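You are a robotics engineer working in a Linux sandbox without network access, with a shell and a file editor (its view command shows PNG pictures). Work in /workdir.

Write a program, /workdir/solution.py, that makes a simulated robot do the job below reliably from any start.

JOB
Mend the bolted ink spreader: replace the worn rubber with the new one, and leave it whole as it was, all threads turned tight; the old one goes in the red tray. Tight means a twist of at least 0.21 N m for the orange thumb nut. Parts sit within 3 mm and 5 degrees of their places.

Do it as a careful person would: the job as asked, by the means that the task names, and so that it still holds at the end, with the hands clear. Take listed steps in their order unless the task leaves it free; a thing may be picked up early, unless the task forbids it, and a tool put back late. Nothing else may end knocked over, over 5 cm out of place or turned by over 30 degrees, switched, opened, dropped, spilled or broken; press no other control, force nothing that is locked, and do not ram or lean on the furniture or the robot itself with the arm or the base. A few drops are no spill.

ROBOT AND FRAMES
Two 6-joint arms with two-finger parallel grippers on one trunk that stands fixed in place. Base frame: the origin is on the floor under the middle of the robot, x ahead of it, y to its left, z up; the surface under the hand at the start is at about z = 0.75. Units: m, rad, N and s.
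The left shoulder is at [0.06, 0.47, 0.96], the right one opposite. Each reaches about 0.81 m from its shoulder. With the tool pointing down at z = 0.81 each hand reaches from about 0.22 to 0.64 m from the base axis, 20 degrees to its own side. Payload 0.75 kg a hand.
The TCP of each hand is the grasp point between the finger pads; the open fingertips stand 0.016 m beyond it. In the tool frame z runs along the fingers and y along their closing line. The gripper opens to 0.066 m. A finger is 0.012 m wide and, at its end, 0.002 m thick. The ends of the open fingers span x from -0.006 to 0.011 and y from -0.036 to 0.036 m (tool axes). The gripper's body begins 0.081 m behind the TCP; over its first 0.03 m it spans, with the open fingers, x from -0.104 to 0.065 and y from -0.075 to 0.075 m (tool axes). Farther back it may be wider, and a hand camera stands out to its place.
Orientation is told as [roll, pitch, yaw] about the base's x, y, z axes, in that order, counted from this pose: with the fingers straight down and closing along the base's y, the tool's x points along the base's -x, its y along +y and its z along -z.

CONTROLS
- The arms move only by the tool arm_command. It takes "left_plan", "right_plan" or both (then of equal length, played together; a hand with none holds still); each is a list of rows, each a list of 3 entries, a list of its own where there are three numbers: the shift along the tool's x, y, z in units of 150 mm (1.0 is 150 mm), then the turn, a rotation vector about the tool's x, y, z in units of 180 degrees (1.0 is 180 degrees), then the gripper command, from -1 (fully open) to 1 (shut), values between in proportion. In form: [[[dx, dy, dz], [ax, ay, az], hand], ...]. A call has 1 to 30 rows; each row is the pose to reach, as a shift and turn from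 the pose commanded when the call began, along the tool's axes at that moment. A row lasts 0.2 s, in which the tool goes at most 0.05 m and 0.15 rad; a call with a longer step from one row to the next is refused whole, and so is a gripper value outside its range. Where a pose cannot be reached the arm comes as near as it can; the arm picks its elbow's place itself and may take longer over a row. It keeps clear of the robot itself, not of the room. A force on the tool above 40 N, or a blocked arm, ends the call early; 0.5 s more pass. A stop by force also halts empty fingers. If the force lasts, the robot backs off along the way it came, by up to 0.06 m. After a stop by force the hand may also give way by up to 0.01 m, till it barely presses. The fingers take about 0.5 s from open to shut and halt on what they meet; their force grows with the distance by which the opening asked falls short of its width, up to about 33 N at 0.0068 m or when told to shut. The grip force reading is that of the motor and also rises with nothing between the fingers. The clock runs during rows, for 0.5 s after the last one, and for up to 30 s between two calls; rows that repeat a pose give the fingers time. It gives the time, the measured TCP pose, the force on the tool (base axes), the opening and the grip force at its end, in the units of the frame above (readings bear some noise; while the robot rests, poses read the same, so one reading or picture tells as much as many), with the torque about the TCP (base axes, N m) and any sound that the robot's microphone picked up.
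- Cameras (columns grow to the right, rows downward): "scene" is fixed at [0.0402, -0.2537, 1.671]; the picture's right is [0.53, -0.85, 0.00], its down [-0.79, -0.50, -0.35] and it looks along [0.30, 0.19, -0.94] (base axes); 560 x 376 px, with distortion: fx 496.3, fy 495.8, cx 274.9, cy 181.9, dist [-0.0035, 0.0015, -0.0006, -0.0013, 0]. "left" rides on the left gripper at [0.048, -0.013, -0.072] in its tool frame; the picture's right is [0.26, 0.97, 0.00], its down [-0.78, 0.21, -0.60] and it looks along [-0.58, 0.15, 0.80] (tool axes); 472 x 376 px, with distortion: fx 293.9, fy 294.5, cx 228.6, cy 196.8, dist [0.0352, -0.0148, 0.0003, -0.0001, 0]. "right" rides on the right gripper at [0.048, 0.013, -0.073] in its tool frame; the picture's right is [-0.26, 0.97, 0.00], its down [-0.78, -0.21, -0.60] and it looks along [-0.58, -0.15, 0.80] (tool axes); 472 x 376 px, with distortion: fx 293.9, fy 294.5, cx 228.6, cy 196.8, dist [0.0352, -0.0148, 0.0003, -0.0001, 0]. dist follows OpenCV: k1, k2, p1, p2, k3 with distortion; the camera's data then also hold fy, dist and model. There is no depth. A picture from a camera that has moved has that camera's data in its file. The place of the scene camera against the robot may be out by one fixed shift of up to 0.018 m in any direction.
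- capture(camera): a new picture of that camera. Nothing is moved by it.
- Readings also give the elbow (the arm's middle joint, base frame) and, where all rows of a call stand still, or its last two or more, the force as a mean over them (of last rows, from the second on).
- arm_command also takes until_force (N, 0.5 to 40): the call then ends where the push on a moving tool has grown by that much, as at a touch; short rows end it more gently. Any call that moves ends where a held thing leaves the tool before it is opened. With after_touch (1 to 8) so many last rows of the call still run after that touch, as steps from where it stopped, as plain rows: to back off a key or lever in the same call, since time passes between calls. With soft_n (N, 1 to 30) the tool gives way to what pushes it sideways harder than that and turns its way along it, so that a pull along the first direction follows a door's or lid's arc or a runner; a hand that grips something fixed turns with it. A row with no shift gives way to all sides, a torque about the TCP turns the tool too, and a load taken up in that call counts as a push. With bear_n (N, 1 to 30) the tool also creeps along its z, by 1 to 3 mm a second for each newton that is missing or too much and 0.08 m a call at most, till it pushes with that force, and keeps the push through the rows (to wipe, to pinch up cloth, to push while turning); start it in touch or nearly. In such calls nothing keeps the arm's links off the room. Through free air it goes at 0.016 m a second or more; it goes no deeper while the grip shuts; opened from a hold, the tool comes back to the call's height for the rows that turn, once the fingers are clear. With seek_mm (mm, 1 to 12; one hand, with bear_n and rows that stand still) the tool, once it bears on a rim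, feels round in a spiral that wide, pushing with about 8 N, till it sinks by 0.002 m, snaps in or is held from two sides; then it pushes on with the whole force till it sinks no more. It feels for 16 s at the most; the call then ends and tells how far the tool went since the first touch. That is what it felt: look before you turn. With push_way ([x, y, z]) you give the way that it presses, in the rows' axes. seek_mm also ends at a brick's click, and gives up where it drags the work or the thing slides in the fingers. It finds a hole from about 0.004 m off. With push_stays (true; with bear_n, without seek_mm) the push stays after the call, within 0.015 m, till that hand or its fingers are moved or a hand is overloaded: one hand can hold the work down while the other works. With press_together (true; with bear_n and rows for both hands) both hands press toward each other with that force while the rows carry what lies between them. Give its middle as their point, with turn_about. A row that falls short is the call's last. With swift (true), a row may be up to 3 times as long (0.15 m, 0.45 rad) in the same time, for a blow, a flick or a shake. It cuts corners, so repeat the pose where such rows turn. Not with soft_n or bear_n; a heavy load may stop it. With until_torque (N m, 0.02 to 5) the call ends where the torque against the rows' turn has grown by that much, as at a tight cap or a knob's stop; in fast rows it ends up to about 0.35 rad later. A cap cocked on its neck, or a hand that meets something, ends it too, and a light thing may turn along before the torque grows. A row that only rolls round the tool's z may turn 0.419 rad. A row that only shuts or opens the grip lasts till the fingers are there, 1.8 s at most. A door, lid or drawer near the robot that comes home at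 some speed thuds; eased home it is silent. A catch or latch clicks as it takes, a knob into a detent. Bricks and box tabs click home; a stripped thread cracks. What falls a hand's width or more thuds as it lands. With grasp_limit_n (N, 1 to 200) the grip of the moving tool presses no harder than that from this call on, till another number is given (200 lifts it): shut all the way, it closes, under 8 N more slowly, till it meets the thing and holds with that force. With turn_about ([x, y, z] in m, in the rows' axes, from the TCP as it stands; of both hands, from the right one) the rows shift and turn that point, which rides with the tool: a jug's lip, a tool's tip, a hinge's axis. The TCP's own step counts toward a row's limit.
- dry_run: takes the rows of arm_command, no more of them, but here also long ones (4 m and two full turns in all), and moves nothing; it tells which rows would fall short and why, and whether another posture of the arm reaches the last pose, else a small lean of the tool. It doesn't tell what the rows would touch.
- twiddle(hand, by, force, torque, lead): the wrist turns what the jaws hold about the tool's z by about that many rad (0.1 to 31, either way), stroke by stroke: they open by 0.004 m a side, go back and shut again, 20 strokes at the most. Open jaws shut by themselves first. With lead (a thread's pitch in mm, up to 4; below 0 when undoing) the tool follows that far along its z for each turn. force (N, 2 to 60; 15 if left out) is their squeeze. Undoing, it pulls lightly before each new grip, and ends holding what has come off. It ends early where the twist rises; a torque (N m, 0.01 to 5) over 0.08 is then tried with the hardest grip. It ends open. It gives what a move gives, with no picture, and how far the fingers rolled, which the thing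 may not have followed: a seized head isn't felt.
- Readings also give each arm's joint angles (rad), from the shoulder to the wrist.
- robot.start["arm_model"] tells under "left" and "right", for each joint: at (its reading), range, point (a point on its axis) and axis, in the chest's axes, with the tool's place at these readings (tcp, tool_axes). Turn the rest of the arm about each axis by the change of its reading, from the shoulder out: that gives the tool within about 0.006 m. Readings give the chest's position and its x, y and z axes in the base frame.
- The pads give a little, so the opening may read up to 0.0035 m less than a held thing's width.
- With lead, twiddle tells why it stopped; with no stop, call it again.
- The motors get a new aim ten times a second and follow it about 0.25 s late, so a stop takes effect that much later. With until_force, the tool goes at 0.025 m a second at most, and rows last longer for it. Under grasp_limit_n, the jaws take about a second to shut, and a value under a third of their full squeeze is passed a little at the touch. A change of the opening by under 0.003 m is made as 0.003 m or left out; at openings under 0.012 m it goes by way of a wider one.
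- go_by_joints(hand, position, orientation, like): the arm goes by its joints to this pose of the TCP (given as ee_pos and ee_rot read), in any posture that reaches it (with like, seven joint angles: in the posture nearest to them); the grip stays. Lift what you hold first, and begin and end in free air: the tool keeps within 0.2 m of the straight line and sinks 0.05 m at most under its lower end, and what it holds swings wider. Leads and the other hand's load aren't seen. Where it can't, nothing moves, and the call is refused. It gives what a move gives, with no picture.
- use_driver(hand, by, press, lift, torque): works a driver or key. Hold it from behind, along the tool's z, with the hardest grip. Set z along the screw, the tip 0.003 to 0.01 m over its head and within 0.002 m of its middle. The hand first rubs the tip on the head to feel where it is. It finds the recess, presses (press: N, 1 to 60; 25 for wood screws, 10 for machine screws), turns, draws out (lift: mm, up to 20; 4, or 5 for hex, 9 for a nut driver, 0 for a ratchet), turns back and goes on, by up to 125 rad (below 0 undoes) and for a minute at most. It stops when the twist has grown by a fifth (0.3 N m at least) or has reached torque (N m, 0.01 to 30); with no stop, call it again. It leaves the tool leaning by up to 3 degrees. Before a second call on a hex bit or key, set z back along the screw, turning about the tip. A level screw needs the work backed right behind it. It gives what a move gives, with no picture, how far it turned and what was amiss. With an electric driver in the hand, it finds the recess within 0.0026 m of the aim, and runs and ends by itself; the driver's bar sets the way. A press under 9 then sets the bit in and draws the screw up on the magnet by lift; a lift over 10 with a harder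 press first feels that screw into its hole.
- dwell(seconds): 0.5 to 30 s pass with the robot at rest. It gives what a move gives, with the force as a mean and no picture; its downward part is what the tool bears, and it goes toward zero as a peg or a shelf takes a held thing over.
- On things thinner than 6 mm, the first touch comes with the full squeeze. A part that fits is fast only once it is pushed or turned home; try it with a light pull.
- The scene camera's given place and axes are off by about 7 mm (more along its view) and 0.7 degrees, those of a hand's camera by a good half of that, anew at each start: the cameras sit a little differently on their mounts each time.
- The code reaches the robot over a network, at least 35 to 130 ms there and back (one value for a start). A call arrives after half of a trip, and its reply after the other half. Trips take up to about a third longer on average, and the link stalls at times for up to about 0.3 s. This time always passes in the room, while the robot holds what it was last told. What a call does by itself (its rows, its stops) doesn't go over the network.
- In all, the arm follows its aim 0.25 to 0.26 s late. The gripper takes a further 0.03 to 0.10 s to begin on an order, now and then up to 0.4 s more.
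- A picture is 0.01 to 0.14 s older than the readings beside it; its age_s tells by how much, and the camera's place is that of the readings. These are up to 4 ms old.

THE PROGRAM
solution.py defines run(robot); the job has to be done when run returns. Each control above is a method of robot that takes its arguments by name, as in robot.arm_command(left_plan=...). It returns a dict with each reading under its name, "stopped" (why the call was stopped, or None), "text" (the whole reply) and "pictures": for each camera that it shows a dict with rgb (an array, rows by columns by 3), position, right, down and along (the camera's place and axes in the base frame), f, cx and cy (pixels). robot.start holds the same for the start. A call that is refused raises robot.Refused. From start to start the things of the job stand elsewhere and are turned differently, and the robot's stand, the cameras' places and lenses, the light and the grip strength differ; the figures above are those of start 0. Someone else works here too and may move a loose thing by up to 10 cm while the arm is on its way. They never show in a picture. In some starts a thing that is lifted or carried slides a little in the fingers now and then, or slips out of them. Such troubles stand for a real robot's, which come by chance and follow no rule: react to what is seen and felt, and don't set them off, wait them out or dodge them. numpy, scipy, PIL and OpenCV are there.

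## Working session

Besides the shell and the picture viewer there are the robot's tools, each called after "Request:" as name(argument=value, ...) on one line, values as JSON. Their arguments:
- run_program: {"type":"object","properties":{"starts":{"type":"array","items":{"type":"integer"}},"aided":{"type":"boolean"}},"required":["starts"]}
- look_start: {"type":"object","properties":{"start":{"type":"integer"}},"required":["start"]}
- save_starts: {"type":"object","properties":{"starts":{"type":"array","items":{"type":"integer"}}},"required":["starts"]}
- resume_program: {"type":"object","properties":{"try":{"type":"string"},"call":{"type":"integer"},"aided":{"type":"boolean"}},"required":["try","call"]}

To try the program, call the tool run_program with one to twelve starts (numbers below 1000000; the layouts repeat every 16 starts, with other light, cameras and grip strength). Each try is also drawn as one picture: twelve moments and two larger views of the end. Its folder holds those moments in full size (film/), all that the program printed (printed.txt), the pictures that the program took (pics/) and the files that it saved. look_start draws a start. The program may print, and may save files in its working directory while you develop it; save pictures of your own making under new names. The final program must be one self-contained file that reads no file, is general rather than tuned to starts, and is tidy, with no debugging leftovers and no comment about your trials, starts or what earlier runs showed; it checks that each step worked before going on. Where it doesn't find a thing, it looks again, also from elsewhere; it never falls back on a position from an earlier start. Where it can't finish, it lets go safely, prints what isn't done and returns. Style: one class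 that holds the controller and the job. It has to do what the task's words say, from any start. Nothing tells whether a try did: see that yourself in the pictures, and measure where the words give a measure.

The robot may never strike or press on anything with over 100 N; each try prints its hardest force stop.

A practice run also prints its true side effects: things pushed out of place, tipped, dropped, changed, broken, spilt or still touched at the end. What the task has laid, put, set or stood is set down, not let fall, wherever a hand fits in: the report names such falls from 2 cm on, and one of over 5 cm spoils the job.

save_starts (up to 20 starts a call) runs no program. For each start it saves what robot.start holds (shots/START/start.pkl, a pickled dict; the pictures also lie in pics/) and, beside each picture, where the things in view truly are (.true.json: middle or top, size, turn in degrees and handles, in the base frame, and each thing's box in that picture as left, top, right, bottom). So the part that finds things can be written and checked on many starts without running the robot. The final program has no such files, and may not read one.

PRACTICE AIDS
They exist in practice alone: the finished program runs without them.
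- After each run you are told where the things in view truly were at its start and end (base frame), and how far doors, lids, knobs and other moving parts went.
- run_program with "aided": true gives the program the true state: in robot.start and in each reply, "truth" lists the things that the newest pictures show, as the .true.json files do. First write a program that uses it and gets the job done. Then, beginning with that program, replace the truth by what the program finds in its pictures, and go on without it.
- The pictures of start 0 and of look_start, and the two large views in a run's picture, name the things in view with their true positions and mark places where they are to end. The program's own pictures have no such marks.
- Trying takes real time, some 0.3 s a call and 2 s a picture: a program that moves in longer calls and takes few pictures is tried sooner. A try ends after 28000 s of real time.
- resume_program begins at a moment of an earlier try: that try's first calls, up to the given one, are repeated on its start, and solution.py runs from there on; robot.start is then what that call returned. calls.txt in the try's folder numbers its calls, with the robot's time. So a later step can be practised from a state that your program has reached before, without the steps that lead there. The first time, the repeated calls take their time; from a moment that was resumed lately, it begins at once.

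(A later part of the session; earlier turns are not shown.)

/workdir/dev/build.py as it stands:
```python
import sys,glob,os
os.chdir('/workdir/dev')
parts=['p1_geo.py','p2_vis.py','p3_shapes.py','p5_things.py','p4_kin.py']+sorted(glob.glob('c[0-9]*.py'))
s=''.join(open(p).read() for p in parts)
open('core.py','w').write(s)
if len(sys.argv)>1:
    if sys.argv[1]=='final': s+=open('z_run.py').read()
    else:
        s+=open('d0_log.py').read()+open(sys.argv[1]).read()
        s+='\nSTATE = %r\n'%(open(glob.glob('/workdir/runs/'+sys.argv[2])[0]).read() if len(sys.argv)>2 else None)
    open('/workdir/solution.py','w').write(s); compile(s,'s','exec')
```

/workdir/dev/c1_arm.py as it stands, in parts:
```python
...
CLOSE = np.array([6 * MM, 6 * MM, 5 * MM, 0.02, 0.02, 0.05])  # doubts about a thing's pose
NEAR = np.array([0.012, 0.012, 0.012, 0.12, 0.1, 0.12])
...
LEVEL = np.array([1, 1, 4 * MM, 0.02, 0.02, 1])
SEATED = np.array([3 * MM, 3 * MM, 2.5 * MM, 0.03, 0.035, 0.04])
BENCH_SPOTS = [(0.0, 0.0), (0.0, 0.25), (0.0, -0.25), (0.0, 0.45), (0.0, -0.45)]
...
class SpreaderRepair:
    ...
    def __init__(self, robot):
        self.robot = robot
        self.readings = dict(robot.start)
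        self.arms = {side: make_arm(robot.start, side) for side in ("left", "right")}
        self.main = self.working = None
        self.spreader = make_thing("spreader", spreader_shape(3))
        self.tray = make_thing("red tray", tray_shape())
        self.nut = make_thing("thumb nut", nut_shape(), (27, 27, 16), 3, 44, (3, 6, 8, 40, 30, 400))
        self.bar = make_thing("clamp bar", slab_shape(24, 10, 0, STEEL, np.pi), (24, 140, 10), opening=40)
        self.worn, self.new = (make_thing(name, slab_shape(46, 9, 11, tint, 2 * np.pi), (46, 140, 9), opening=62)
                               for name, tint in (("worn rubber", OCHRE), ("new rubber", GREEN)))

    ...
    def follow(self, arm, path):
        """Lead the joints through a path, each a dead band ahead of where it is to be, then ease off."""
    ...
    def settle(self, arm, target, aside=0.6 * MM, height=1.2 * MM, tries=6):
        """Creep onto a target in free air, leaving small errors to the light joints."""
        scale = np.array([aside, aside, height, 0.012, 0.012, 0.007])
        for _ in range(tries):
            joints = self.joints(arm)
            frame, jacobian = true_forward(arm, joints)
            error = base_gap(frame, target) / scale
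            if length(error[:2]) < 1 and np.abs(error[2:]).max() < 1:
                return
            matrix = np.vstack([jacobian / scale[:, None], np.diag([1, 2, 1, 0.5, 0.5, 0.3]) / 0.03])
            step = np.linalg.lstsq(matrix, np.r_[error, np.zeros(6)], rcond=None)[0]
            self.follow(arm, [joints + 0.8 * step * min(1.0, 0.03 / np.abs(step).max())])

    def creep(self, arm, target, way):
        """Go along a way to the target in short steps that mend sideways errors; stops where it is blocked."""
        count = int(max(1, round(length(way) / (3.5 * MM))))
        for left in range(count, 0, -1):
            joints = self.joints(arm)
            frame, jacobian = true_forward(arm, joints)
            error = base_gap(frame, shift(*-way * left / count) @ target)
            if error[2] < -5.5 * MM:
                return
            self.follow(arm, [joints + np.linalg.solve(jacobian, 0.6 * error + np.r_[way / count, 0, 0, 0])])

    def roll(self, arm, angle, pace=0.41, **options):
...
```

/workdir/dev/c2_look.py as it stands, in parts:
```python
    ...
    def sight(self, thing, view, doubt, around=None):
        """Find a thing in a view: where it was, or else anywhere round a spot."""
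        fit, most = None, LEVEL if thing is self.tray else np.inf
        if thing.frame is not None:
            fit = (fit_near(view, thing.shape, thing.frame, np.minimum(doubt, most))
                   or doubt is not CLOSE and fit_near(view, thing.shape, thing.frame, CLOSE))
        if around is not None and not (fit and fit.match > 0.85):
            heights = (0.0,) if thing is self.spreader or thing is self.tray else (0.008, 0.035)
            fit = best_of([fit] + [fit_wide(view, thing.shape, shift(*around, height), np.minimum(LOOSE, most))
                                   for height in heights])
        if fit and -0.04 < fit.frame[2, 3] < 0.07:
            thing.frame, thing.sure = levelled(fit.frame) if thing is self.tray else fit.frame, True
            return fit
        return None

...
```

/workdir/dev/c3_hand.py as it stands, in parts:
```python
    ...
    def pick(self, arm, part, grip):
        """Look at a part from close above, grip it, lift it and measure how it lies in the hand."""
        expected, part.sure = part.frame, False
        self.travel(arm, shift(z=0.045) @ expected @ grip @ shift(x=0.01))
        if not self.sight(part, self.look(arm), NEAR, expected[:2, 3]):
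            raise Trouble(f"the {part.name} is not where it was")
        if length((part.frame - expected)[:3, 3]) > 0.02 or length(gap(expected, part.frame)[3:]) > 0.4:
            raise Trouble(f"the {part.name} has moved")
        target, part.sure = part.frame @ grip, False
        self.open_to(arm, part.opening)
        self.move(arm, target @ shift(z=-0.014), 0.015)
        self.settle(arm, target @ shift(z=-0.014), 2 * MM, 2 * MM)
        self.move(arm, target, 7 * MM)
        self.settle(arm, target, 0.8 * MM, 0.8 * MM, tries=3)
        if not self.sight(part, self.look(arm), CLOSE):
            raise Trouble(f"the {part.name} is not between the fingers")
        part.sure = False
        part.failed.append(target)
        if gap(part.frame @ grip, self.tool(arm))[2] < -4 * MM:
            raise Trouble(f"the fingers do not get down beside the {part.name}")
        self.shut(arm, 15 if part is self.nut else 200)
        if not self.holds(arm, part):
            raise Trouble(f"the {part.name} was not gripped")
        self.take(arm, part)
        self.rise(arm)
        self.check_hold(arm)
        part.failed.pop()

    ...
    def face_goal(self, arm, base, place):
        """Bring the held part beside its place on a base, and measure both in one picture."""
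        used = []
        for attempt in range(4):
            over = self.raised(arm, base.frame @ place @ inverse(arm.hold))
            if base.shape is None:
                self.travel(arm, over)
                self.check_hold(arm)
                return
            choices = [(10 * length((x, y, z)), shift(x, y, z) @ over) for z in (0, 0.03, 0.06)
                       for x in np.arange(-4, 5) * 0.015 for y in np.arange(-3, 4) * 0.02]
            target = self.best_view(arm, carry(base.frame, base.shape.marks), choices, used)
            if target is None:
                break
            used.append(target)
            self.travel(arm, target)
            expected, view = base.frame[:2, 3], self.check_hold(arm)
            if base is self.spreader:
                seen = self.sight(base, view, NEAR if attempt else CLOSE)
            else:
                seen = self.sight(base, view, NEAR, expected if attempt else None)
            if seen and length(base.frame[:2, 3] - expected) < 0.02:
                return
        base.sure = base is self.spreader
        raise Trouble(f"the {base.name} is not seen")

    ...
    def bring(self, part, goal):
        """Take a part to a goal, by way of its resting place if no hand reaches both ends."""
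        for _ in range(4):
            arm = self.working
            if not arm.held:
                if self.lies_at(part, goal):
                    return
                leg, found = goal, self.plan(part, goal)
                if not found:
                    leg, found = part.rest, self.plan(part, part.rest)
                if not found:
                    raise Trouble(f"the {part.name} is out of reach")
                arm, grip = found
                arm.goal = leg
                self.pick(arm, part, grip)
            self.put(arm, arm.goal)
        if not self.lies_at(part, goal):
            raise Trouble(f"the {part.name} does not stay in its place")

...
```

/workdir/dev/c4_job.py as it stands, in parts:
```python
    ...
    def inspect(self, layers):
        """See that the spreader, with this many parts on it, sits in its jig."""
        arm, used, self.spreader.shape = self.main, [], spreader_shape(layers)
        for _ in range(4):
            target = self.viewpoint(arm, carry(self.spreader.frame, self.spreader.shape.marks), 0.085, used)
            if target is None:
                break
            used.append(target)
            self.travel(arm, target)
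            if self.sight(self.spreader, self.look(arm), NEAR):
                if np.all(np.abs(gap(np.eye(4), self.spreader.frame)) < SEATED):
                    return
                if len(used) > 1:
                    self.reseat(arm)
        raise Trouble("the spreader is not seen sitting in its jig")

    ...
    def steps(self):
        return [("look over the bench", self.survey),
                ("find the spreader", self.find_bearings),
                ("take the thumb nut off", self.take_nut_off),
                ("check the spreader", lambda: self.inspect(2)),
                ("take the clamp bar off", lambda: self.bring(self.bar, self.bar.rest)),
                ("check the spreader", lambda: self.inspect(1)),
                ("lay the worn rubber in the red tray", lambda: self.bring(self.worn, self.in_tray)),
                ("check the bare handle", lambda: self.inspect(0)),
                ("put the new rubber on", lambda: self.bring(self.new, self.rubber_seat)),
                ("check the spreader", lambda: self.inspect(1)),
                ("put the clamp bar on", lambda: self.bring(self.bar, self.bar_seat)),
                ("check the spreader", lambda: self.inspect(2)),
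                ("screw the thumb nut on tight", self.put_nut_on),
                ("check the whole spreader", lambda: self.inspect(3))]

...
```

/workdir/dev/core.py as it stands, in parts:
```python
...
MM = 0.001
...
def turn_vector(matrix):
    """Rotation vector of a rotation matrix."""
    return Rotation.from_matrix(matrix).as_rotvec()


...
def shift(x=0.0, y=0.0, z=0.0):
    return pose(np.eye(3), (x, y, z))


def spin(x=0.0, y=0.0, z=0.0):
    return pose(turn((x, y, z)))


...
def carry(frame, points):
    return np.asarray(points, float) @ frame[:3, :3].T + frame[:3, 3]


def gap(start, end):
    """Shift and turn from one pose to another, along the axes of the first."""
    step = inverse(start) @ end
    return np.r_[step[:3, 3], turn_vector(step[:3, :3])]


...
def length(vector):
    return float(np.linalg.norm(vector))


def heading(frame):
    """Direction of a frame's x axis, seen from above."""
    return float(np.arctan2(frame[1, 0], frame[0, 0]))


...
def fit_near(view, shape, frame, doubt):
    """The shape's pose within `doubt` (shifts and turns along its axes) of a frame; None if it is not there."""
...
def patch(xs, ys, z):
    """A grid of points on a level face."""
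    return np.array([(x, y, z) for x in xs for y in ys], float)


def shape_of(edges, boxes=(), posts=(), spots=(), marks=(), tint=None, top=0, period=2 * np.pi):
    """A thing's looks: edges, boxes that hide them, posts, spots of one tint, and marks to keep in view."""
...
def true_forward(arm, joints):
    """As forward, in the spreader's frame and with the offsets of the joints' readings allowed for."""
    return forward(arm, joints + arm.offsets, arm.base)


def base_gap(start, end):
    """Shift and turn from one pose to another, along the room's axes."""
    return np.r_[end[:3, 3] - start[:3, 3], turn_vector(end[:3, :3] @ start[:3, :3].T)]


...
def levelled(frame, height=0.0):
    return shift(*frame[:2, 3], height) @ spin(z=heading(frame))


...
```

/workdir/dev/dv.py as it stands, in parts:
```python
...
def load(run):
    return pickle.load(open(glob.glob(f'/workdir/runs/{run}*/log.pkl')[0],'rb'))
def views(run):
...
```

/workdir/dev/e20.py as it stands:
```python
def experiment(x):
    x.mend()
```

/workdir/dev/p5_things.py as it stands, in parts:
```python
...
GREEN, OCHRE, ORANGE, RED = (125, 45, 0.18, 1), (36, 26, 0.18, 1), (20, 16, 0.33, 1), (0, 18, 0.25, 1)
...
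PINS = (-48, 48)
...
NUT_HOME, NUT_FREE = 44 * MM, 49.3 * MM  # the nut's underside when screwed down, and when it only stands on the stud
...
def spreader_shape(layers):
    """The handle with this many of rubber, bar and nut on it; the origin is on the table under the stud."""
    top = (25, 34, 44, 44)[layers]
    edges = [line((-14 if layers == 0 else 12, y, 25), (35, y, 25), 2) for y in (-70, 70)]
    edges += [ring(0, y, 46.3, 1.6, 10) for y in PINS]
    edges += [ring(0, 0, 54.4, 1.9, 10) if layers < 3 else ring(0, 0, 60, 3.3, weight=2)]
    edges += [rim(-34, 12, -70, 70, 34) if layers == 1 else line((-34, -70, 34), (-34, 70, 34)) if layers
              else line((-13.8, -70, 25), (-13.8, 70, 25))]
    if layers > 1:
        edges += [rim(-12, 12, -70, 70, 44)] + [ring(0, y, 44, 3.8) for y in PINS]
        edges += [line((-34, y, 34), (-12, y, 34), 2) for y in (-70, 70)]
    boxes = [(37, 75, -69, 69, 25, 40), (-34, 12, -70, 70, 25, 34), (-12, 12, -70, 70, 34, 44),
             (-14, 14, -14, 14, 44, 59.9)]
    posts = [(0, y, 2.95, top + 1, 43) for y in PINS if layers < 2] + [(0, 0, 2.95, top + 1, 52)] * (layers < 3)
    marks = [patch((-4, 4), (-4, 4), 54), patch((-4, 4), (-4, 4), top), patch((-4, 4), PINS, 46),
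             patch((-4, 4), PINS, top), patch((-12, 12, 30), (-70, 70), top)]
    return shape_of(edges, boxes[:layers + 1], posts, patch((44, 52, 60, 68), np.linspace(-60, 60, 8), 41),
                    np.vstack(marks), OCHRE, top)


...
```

View /workdir/v/a.png

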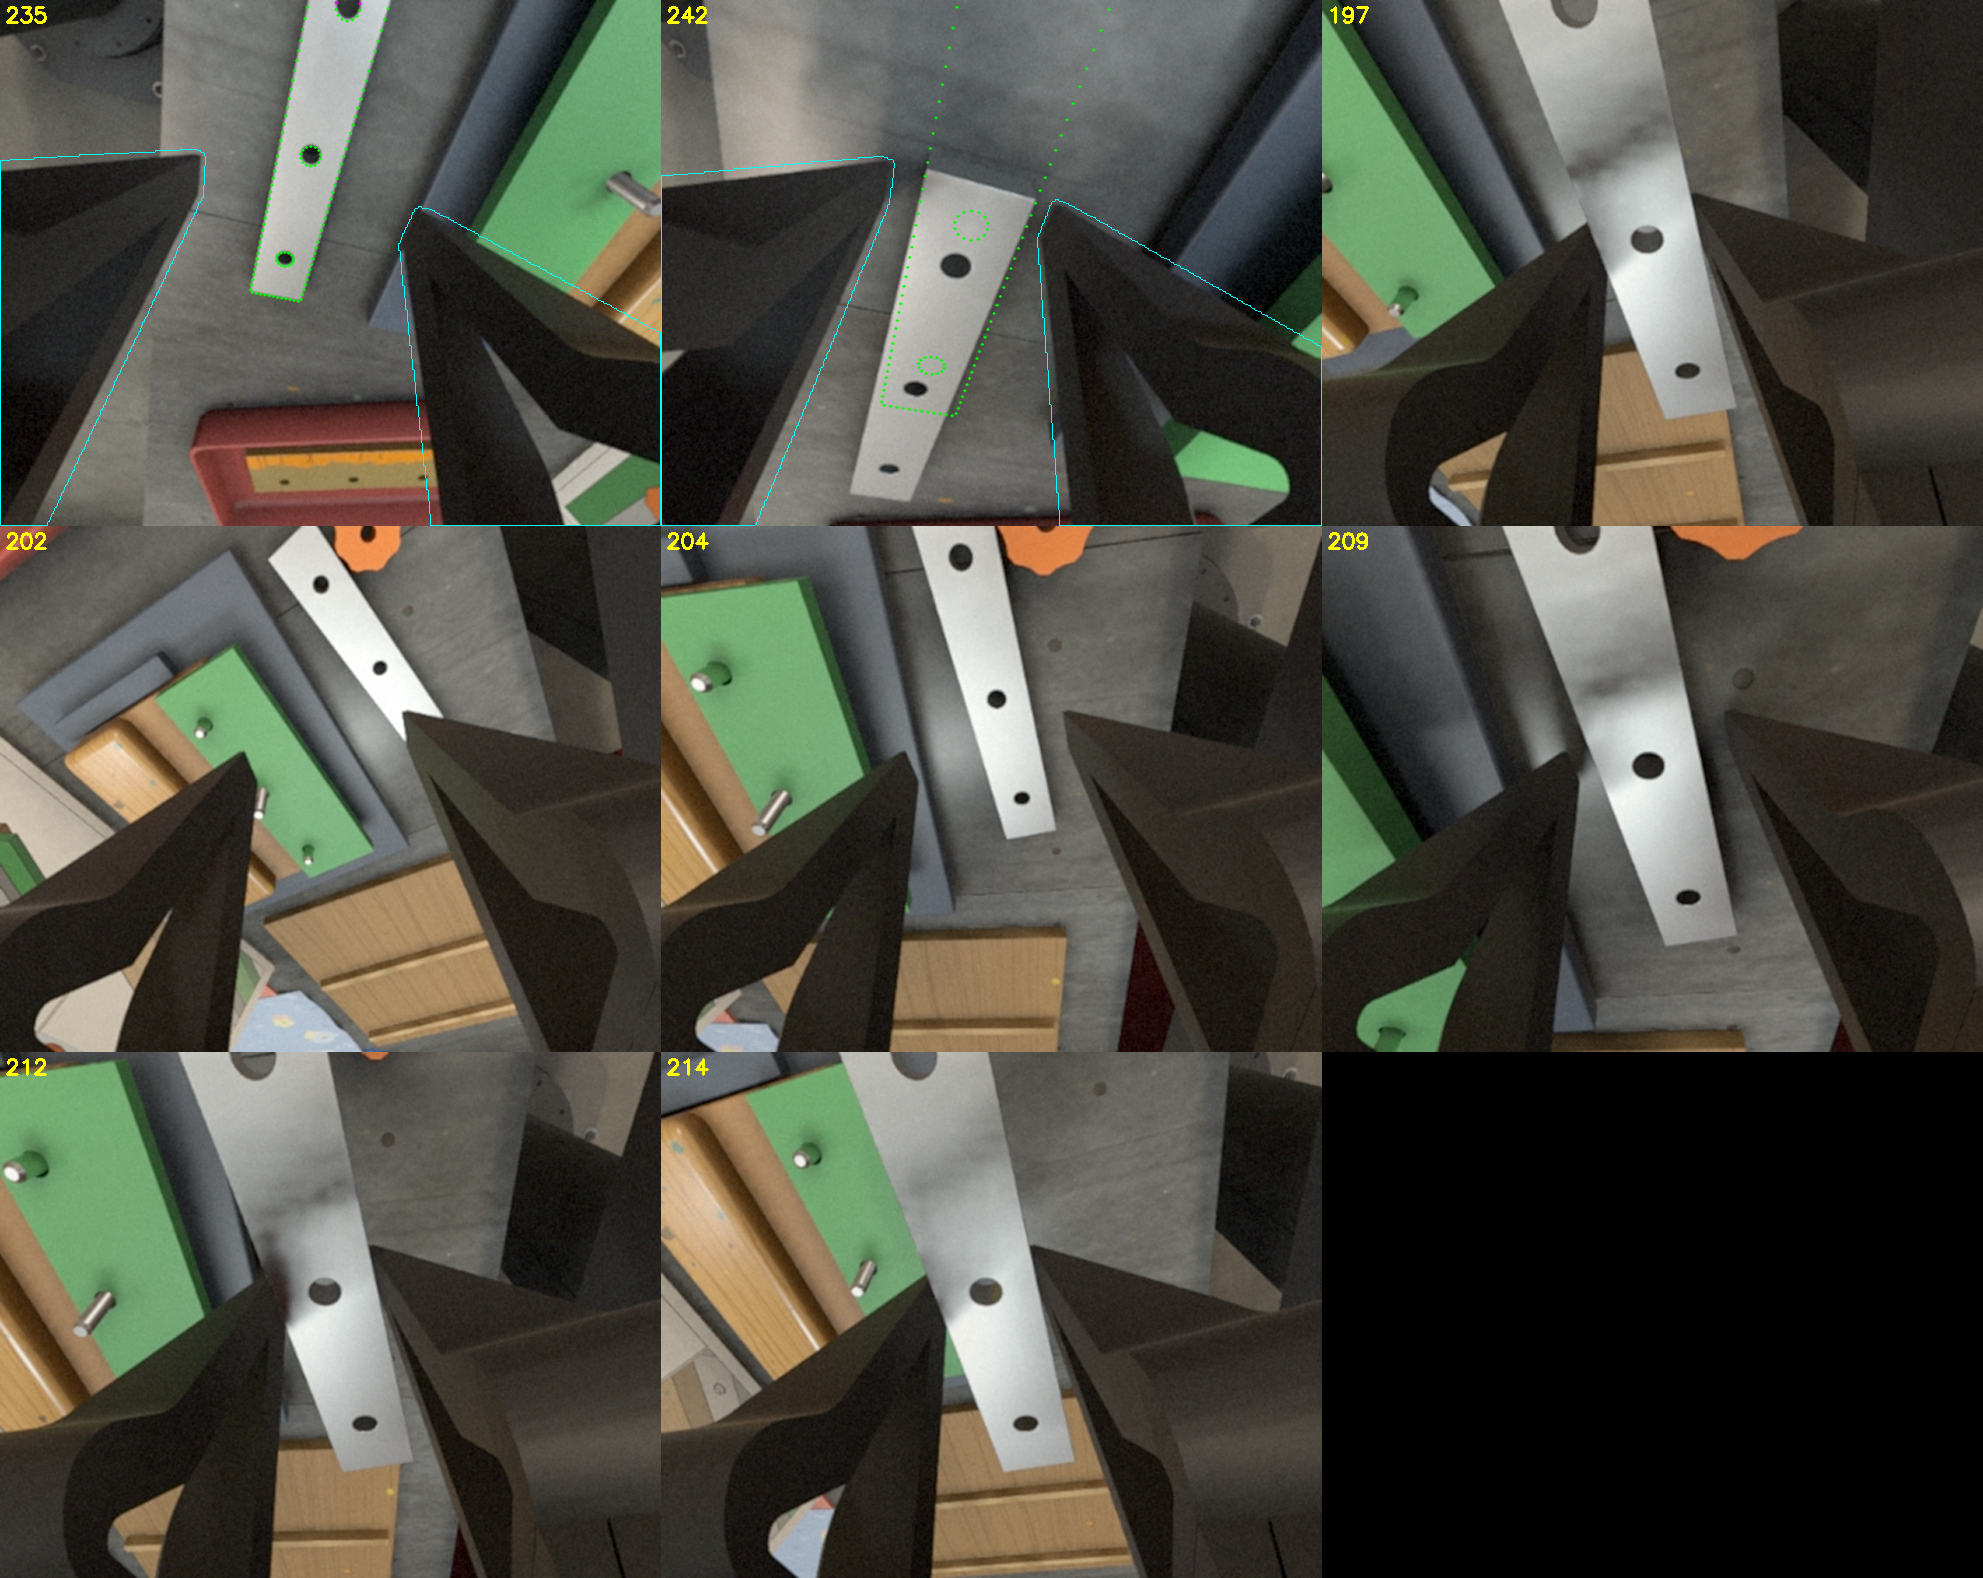

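```bash
cd /workdir/dev && python3 - <<'E'
def sub(f,a,b):
    s=open(f).read(); assert s.count(a)==1,(f,a,s.count(a)); open(f,'w').write(s.replace(a,b))
# spreader: tint spots on the plate too, grip kept in view
sub('p5_things.py','''             patch((-4, 4), PINS, top), patch((-12, 12, 30), (-70, 70), top)]
    return shape_of(edges, boxes[:layers + 1], posts, patch((44, 52, 60, 68), np.linspace(-60, 60, 8), 41),
                    np.vstack(marks), OCHRE, top)''','''             patch((-4, 4), PINS, top), patch((-12, 12, 30), (-70, 70), top)]
    spots = [patch((46, 56, 66), np.linspace(-60, 60, 8), 41), patch((25,), np.linspace(-60, 60, 8), 25)]
    return shape_of(edges, boxes[:layers + 1], posts, np.vstack(spots), np.vstack(marks), OCHRE, top)''')
sub('c1_arm.py','(3, 6, 8, 40, 30, 400)','(3, 6, 8, 100, 100, 400)')
sub('c1_arm.py','''SEATED = np.array([3 * MM, 3 * MM, 2.5 * MM, 0.03, 0.035, 0.04])''','''IN_JIG = np.array([5 * MM, 5 * MM, 2 * MM, 0.012, 0.012, 0.04])
SEATED = np.array([3.5 * MM, 3.5 * MM, 3 * MM, 0.04, 0.06, 0.045])''')
sub('c1_arm.py','''        scale = np.array([aside, aside, height, 0.012, 0.012, 0.007])
        for _ in range(tries):
            joints = self.joints(arm)
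            frame, jacobian = true_forward(arm, joints)
            error = base_gap(frame, target) / scale
            if length(error[:2]) < 1 and np.abs(error[2:]).max() < 1:
                return
''','''        scale, pressed = np.array([aside, aside, height, 0.012, 0.012, 0.007]), 0.0
        for attempt in range(tries):
            joints = self.joints(arm)
            frame, jacobian = true_forward(arm, joints)
            error = base_gap(frame, target) / scale
            pressed += error[2] * height
            if length(error[:2]) < 1 and np.abs(error[2:]).max() < 1 or attempt and pressed < -0.012:
                return
''')
sub('c1_arm.py','''        """Creep onto a target in free air, leaving small errors to the light joints."""''','''        """Inch onto a target, leaving small errors to the light joints; gives up if something is in the way."""''')
sub('c1_arm.py','''        count = int(max(1, round(length(way) / (3.5 * MM))))
        for left in range(count, 0, -1):
            joints = self.joints(arm)
            frame, jacobian = true_forward(arm, joints)
            error = base_gap(frame, shift(*-way * left / count) @ target)
            if error[2] < -5.5 * MM:
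                return
            self.follow(arm, [joints + np.linalg.solve(jacobian, 0.6 * error + np.r_[way / count, 0, 0, 0])])
''','''        left = count = int(max(1, round(length(way) / (3.5 * MM))))
        halts = 4 * (way[2] < 0)
        while left:
            joints = self.joints(arm)
            frame, jacobian = true_forward(arm, joints)
            step = 0.6 * base_gap(frame, shift(*-way * left / count) @ target)
            if step[2] < -0.6 * 5.5 * MM:
                return
            if halts and count - left < 3 and length(step[:2]) > 0.6 * 1.1 * MM:
                step[2], halts = max(step[2], 0), halts - 1
            else:
                step[:3], left = step[:3] + way / count, left - 1
            self.follow(arm, [joints + np.linalg.solve(jacobian, step)])
''')
sub('c3_hand.py','self.settle(arm, target, 0.8 * MM, 0.8 * MM, tries=3)','self.settle(arm, target, 1 * MM, 1 * MM, tries=5)')
sub('c3_hand.py','seen = self.sight(base, view, NEAR if attempt else CLOSE)','seen = self.sight(base, view, NEAR if attempt > 1 else IN_JIG)')
sub('c2_look.py','''            fit = (fit_near(view, thing.shape, thing.frame, np.minimum(doubt, most))
                   or doubt is not CLOSE and fit_near(view, thing.shape, thing.frame, CLOSE))''','''            fit = (fit_near(view, thing.shape, thing.frame, np.minimum(doubt, most))
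                   or doubt[0] > CLOSE[0] and fit_near(view, thing.shape, thing.frame, CLOSE))''')
sub('c4_job.py','''                if np.all(np.abs(gap(np.eye(4), self.spreader.frame)) < SEATED):
                    return
''','''                upright = shift(*carry(self.spreader.frame, (0, 0, NUT_HOME))[:2]) @ spin(z=heading(self.spreader.frame))
                if np.all(np.abs(gap(np.eye(4), self.spreader.frame)) < SEATED):
                    self.spreader.frame = upright
                    return
''')
E
python3 build.py && cat > t27.py <<'E'
from dv import *
# refit the spreader sightings of run 016 with the new shape and priors
for run in ['016_start16','016_start21','016_start23','016_start30']:
    V=views(run); F=pickle.load(open(f'/workdir/runs/{run}/fits.pkl','rb')); L={n:r for n,c,k,r in load(run)}
    done=set(); S0=None
    for n,shape,frame,doubt,f in F:
        if n>20 and len(shape.posts)+len(shape.boxes)>0 and len(shape.spots)==32 and shape.tint==OCHRE and shape.spots[0,0]>.04 and n not in done:
            done.add(n); v=V[n]; layers=len(shape.boxes)-1
            held='covered2' in L[n]['state']
            if held: v.covered=np.unpackbits(L[n]['state']['covered2'])[:376*472].reshape(376,472).copy()
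            T={t['name']:t for t in v.truth if 'centre' in t}
            if 'spreader jig' in T: S0=np.array(T['spreader jig']['centre'])-(.02,0,.012)
            c=np.array(T['spreader handle']['centre'])-S0
            g=fit_near(v,spreader_shape(layers),levelled(frame) if held else frame,IN_JIG if held else NEAR)
            d=lambda fr:(carry(fr,np.array((0,0,50))*MM)-(c+np.array((-31,0,16.7))*MM))*1e3
            print(run[-2:],n,layers,'held' if held else '    ','old',f and d(f[0]),'new',g and (d(g.frame),np.degrees(turn_vector(g.frame[:3,:3])),round(g.match,2),round(g.count/g.total,2),round(g.tint,2)))
E
python3 t27.py | sed 's/array//g; s/np.float64//g'
```

```text
16 53 2 held old [ 0.39  0.64 -0.24] new (([ 0.37,  0.57, -0.24]), ([0.08, 0.55, 0.75]), (0.91), (0.42), (1.0))
16 66 2      old None new (([ 0.55, -0.26,  0.29]), ([0.22, 0.69, 0.7 ]), (0.89), (0.85), (1.0))
16 68 2      old [ 0.26 -0.37  0.69] new (([ 0.26, -0.37,  0.69]), ([0.13, 0.43, 0.79]), (0.89), (0.73), (0.97))
16 95 1      old None new (([ 0.88, -0.47,  0.07]), ([-0.15,  0.76,  0.72]), (0.82), (0.73), (1.0))
16 97 1      old [ 0.09 -0.71  0.06] new (([ 0.09, -0.71,  0.06]), ([ 0.2 , -0.46,  0.76]), (0.83), (0.64), (0.96))
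16 128 0      old [ 0.23  0.47 -0.27] new (([ 0.23,  0.47, -0.27]), ([0.06, 0.15, 0.55]), (0.91), (0.91), (1.0))
16 150 0 held old [0.25 1.17 0.22] new (([0.16, 1.27, 0.44]), ([0.12, 0.08, 0.54]), (0.81), (0.3), (1.0))
16 175 1      old [-0.18  0.24  0.82] new (([-0.18,  0.24,  0.82]), ([-0.23, -0.18,  0.36]), (0.75), (0.65), (1.0))
16 189 1 held old None new None
16 191 1 held old [0.3  1.15 0.67] new (([0.38, 1.18, 0.82]), ([ 0.1 , -0.17,  0.63]), (0.88), (0.36), (1.0))
16 207 2      old [-0.2  -0.71 -0.84] new (([-0.2 , -0.71, -0.84]), ([-0.7 ,  0.55,  0.74]), (0.83), (0.83), (1.0))
16 222 2 held old [-0.74 -0.46 -1.13] new (([-0.69, -0.13, -0.08]), ([-0.29,  0.25,  0.83]), (0.77), (0.54), (1.0))
16 306 3      old [-0.46  1.51  0.99] new (([-0.46,  1.51,  0.99]), ([ 0.15, -0.53, -0.01]), (0.79), (0.64), (1.0))
21 54 2 held old [ 0.56  0.28 -0.03] new (([ 0.53,  0.18, -0.06]), ([0.05, 0.51, 0.38]), (0.9), (0.47), (1.0))
21 67 2      old [ 0.65 -1.09 -0.05] new (([ 0.65, -1.09, -0.05]), ([0.68, 0.27, 0.14]), (0.89), (0.84), (1.0))
21 94 1      old [-0.39  0.66  0.43] new (([-0.39,  0.66,  0.43]), ([-0.09, -0.14,  0.49]), (0.89), (0.86), (1.0))
21 129 0      old [-0.43 -0.1   0.55] new (([-0.43, -0.1 ,  0.55]), ([ 0.03, -0.11,  0.25]), (0.88), (0.88), (1.0))
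21 169 0 held old [0.12 0.03 1.39] new (([0.32, 0.06, 1.06]), ([-0.11,  0.17,  0.06]), (0.93), (0.44), (1.0))
21 187 1      old [-0.39 -0.74 -0.12] new (([-0.39, -0.74, -0.12]), ([ 0.3 , -1.59, -0.37]), (0.85), (0.83), (0.94))
21 202 1 held old [-0.28  0.23  0.89] new (([-0.07,  0.31,  1.  ]), ([ 0.11, -0.51, -0.15]), (0.85), (0.41), (1.0))
21 217 2      old [ 0.66 -0.23 -0.32] new (([ 0.66, -0.23, -0.32]), ([ 0.29,  0.65, -0.21]), (0.88), (0.76), (0.93))
21 228 2 held old [-0.38  0.29 -0.83] new (([-0.47,  0.18, -0.6 ]), ([ 0.07,  0.15, -0.29]), (0.83), (0.5), (1.0))
21 263 2 held old [ 0.45  0.08 -0.74] new (([ 0.35, -0.04, -0.49]), ([ 0.08,  0.15, -0.15]), (0.83), (0.51), (1.0))
21 339 3      old [0.25 0.52 0.82] new (([0.25, 0.52, 0.82]), ([ 0.02, -0.64, -0.85]), (0.92), (0.84), (1.0))
23 61 2 held old [-0.26  1.11 -1.32] new (([-0.  , -0.83,  0.23]), ([0.23, 0.23, 0.7 ]), (0.93), (0.44), (0.67))
23 74 2      old [-0.42 -0.21  0.88] new (([-0.42, -0.21,  0.88]), ([ 0.28, -0.42,  0.91]), (0.89), (0.74), (1.0))
23 104 1      old [-0.24  0.64  1.12] new (([-0.24,  0.64,  1.12]), ([-0.76, -1.55,  0.12]), (0.81), (0.71), (0.95))
23 159 0      old [ 0.45  0.52 -0.36] new (([ 0.45,  0.52, -0.36]), ([-0.04,  0.16, -0.01]), (0.91), (0.89), (0.94))
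23 174 0 held old [-0.76 -0.6   2.63] new (([-0.34, -0.25,  1.09]), ([-0.07,  0.  , -0.01]), (0.83), (0.18), (1.0))
23 188 0 held old None new (([-0.91, -0.38,  0.96]), ([-0.  ,  0.06, -0.03]), (0.88), (0.19), (1.0))
23 190 0 held old None new None
23 192 0 held old None new (([-0.39,  0.39,  0.8 ]), ([-0.  ,  0.01, -0.02]), (0.95), (0.35), (1.0))
23 213 1      old [-0.88  0.64  0.32] new (([-0.88,  0.64,  0.32]), ([-0.33, -2.23, -0.27]), (0.78), (0.68), (1.0))
23 215 1      old [-0.49 -0.23  0.36] new (([-0.49, -0.23,  0.36]), ([ 0.43, -2.49, -0.09]), (0.81), (0.72), (1.0))
23 231 1      old None new (([ 2.39, -1.82, -0.58]), ([-0.31,  0.1 ,  0.23]), (0.79), (0.75), (1.0))
23 233 1      old [ 0.46  1.31 -0.12] new (([ 0.46,  1.31, -0.12]), ([-0.03, -0.29,  0.01]), (0.82), (0.79), (1.0))
23 263 1 held old [-0.51  0.31  0.62] new (([-0.28,  0.22,  0.76]), ([-0.08, -0.3 , -0.13]), (0.74), (0.34), (1.0))
23 285 2      old [-0.22  0.09  0.35] new (([-0.22,  0.09,  0.35]), ([-0.31, -2.46,  0.09]), (0.86), (0.74), (1.0))
23 287 2      old None new (([ 1.23, -0.95,  0.21]), ([ 0.07, -1.06,  0.17]), (0.87), (0.83), (1.0))
23 290 2      old [ 1.14 -0.59  1.57] new (([ 1.14, -0.59,  1.57]), ([-0.87, -2.66, -0.06]), (0.86), (0.76), (1.0))
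23 301 2      old [-1.12 -0.24  0.13] new (([-1.12, -0.24,  0.13]), ([-0.52, -0.64,  0.54]), (0.8), (0.8), (0.75))
23 316 2 held old [-0.99  0.4  -0.38] new (([-0.88,  0.34, -0.12]), ([-0.21, -0.17,  0.9 ]), (0.8), (0.58), (1.0))
23 397 3      old [-1.23  1.37  0.28] new (([-1.23,  1.37,  0.28]), ([-0.37, -0.34, -0.46]), (0.84), (0.72), (1.0))
30 55 2 held old [ 0.35  0.14 -0.28] new (([ 0.34,  0.09, -0.28]), ([0.09, 0.42, 0.13]), (0.9), (0.46), (1.0))
30 67 2      old [0.47 0.53 0.01] new (([0.47, 0.53, 0.01]), ([0.05, 0.25, 0.23]), (0.9), (0.85), (1.0))
30 93 1      old [ 0.14 -0.19 -0.21] new (([ 0.14, -0.19, -0.21]), ([-0.26, -0.1 ,  0.49]), (0.86), (0.86), (1.0))
30 123 0      old [-0.06 -0.68 -0.26] new (([-0.06, -0.68, -0.26]), ([-0.27,  0.21,  0.64]), (0.83), (0.83), (1.0))
30 161 0 held old [ 0.24 -1.11  0.44] new (([ 0.33, -1.11,  0.24]), ([-0.26, -0.03,  0.52]), (0.91), (0.54), (1.0))
30 184 1      old [ 0.38 -0.32 -0.07] new (([ 0.38, -0.32, -0.07]), ([ 0.92, -1.62,  0.23]), (0.74), (0.72), (0.93))
30 214 1 held old [-0.03 -0.82  0.25] new (([ 0.49, -0.55,  0.84]), ([-0.23, -0.12,  0.11]), (0.71), (0.34), (1.0))
30 228 2      old [-0.14  0.12  0.4 ] new (([-0.14,  0.12,  0.4 ]), ([ 0.48, -1.62,  0.38]), (0.81), (0.72), (1.0))
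30 244 2 held old [ 0.08  0.35 -0.54] new (([ 0.28,  0.08, -0.11]), ([0.4 , 0.05, 0.33]), (0.77), (0.53), (1.0))
30 317 3      old [ 0.02  0.66 -0.25] new (([ 0.02,  0.66, -0.25]), ([-0.17, -1.62, -0.74]), (0.85), (0.76), (1.0))
```

```bash
cd /workdir/dev && python3 - <<'E'
def sub(f,a,b):
    s=open(f).read(); assert s.count(a)==1,(f,a,s.count(a)); open(f,'w').write(s.replace(a,b))
sub('c3_hand.py','''                arm, grip = found
                arm.goal = leg
''','''                if leg.base is self.spreader:
                    self.inspect((self.new, self.bar, self.nut).index(part))
                arm, grip = found
                arm.goal = leg
''')
sub('c4_job.py','''                ("check the bare handle", lambda: self.inspect(0)),
                ("put the new rubber on", lambda: self.bring(self.new, self.rubber_seat)),
                ("check the spreader", lambda: self.inspect(1)),
                ("put the clamp bar on", lambda: self.bring(self.bar, self.bar_seat)),
                ("check the spreader", lambda: self.inspect(2)),
''','''                ("put the new rubber on", lambda: self.bring(self.new, self.rubber_seat)),
                ("put the clamp bar on", lambda: self.bring(self.bar, self.bar_seat)),
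''')
sub('c4_job.py','''                upright = shift(*carry(self.spreader.frame, (0, 0, NUT_HOME))[:2]) @ spin(z=heading(self.spreader.frame))
                if np.all(np.abs(gap(np.eye(4), self.spreader.frame)) < SEATED):
                    self.spreader.frame = upright
                    return
''','''                if np.all(np.abs(gap(np.eye(4), self.spreader.frame)) < SEATED):
                    self.spreader.frame = levelled(self.spreader.frame @ shift(z=NUT_HOME))
                    return
''')
E
python3 build.py e20.py
```

```text
(no output)
```

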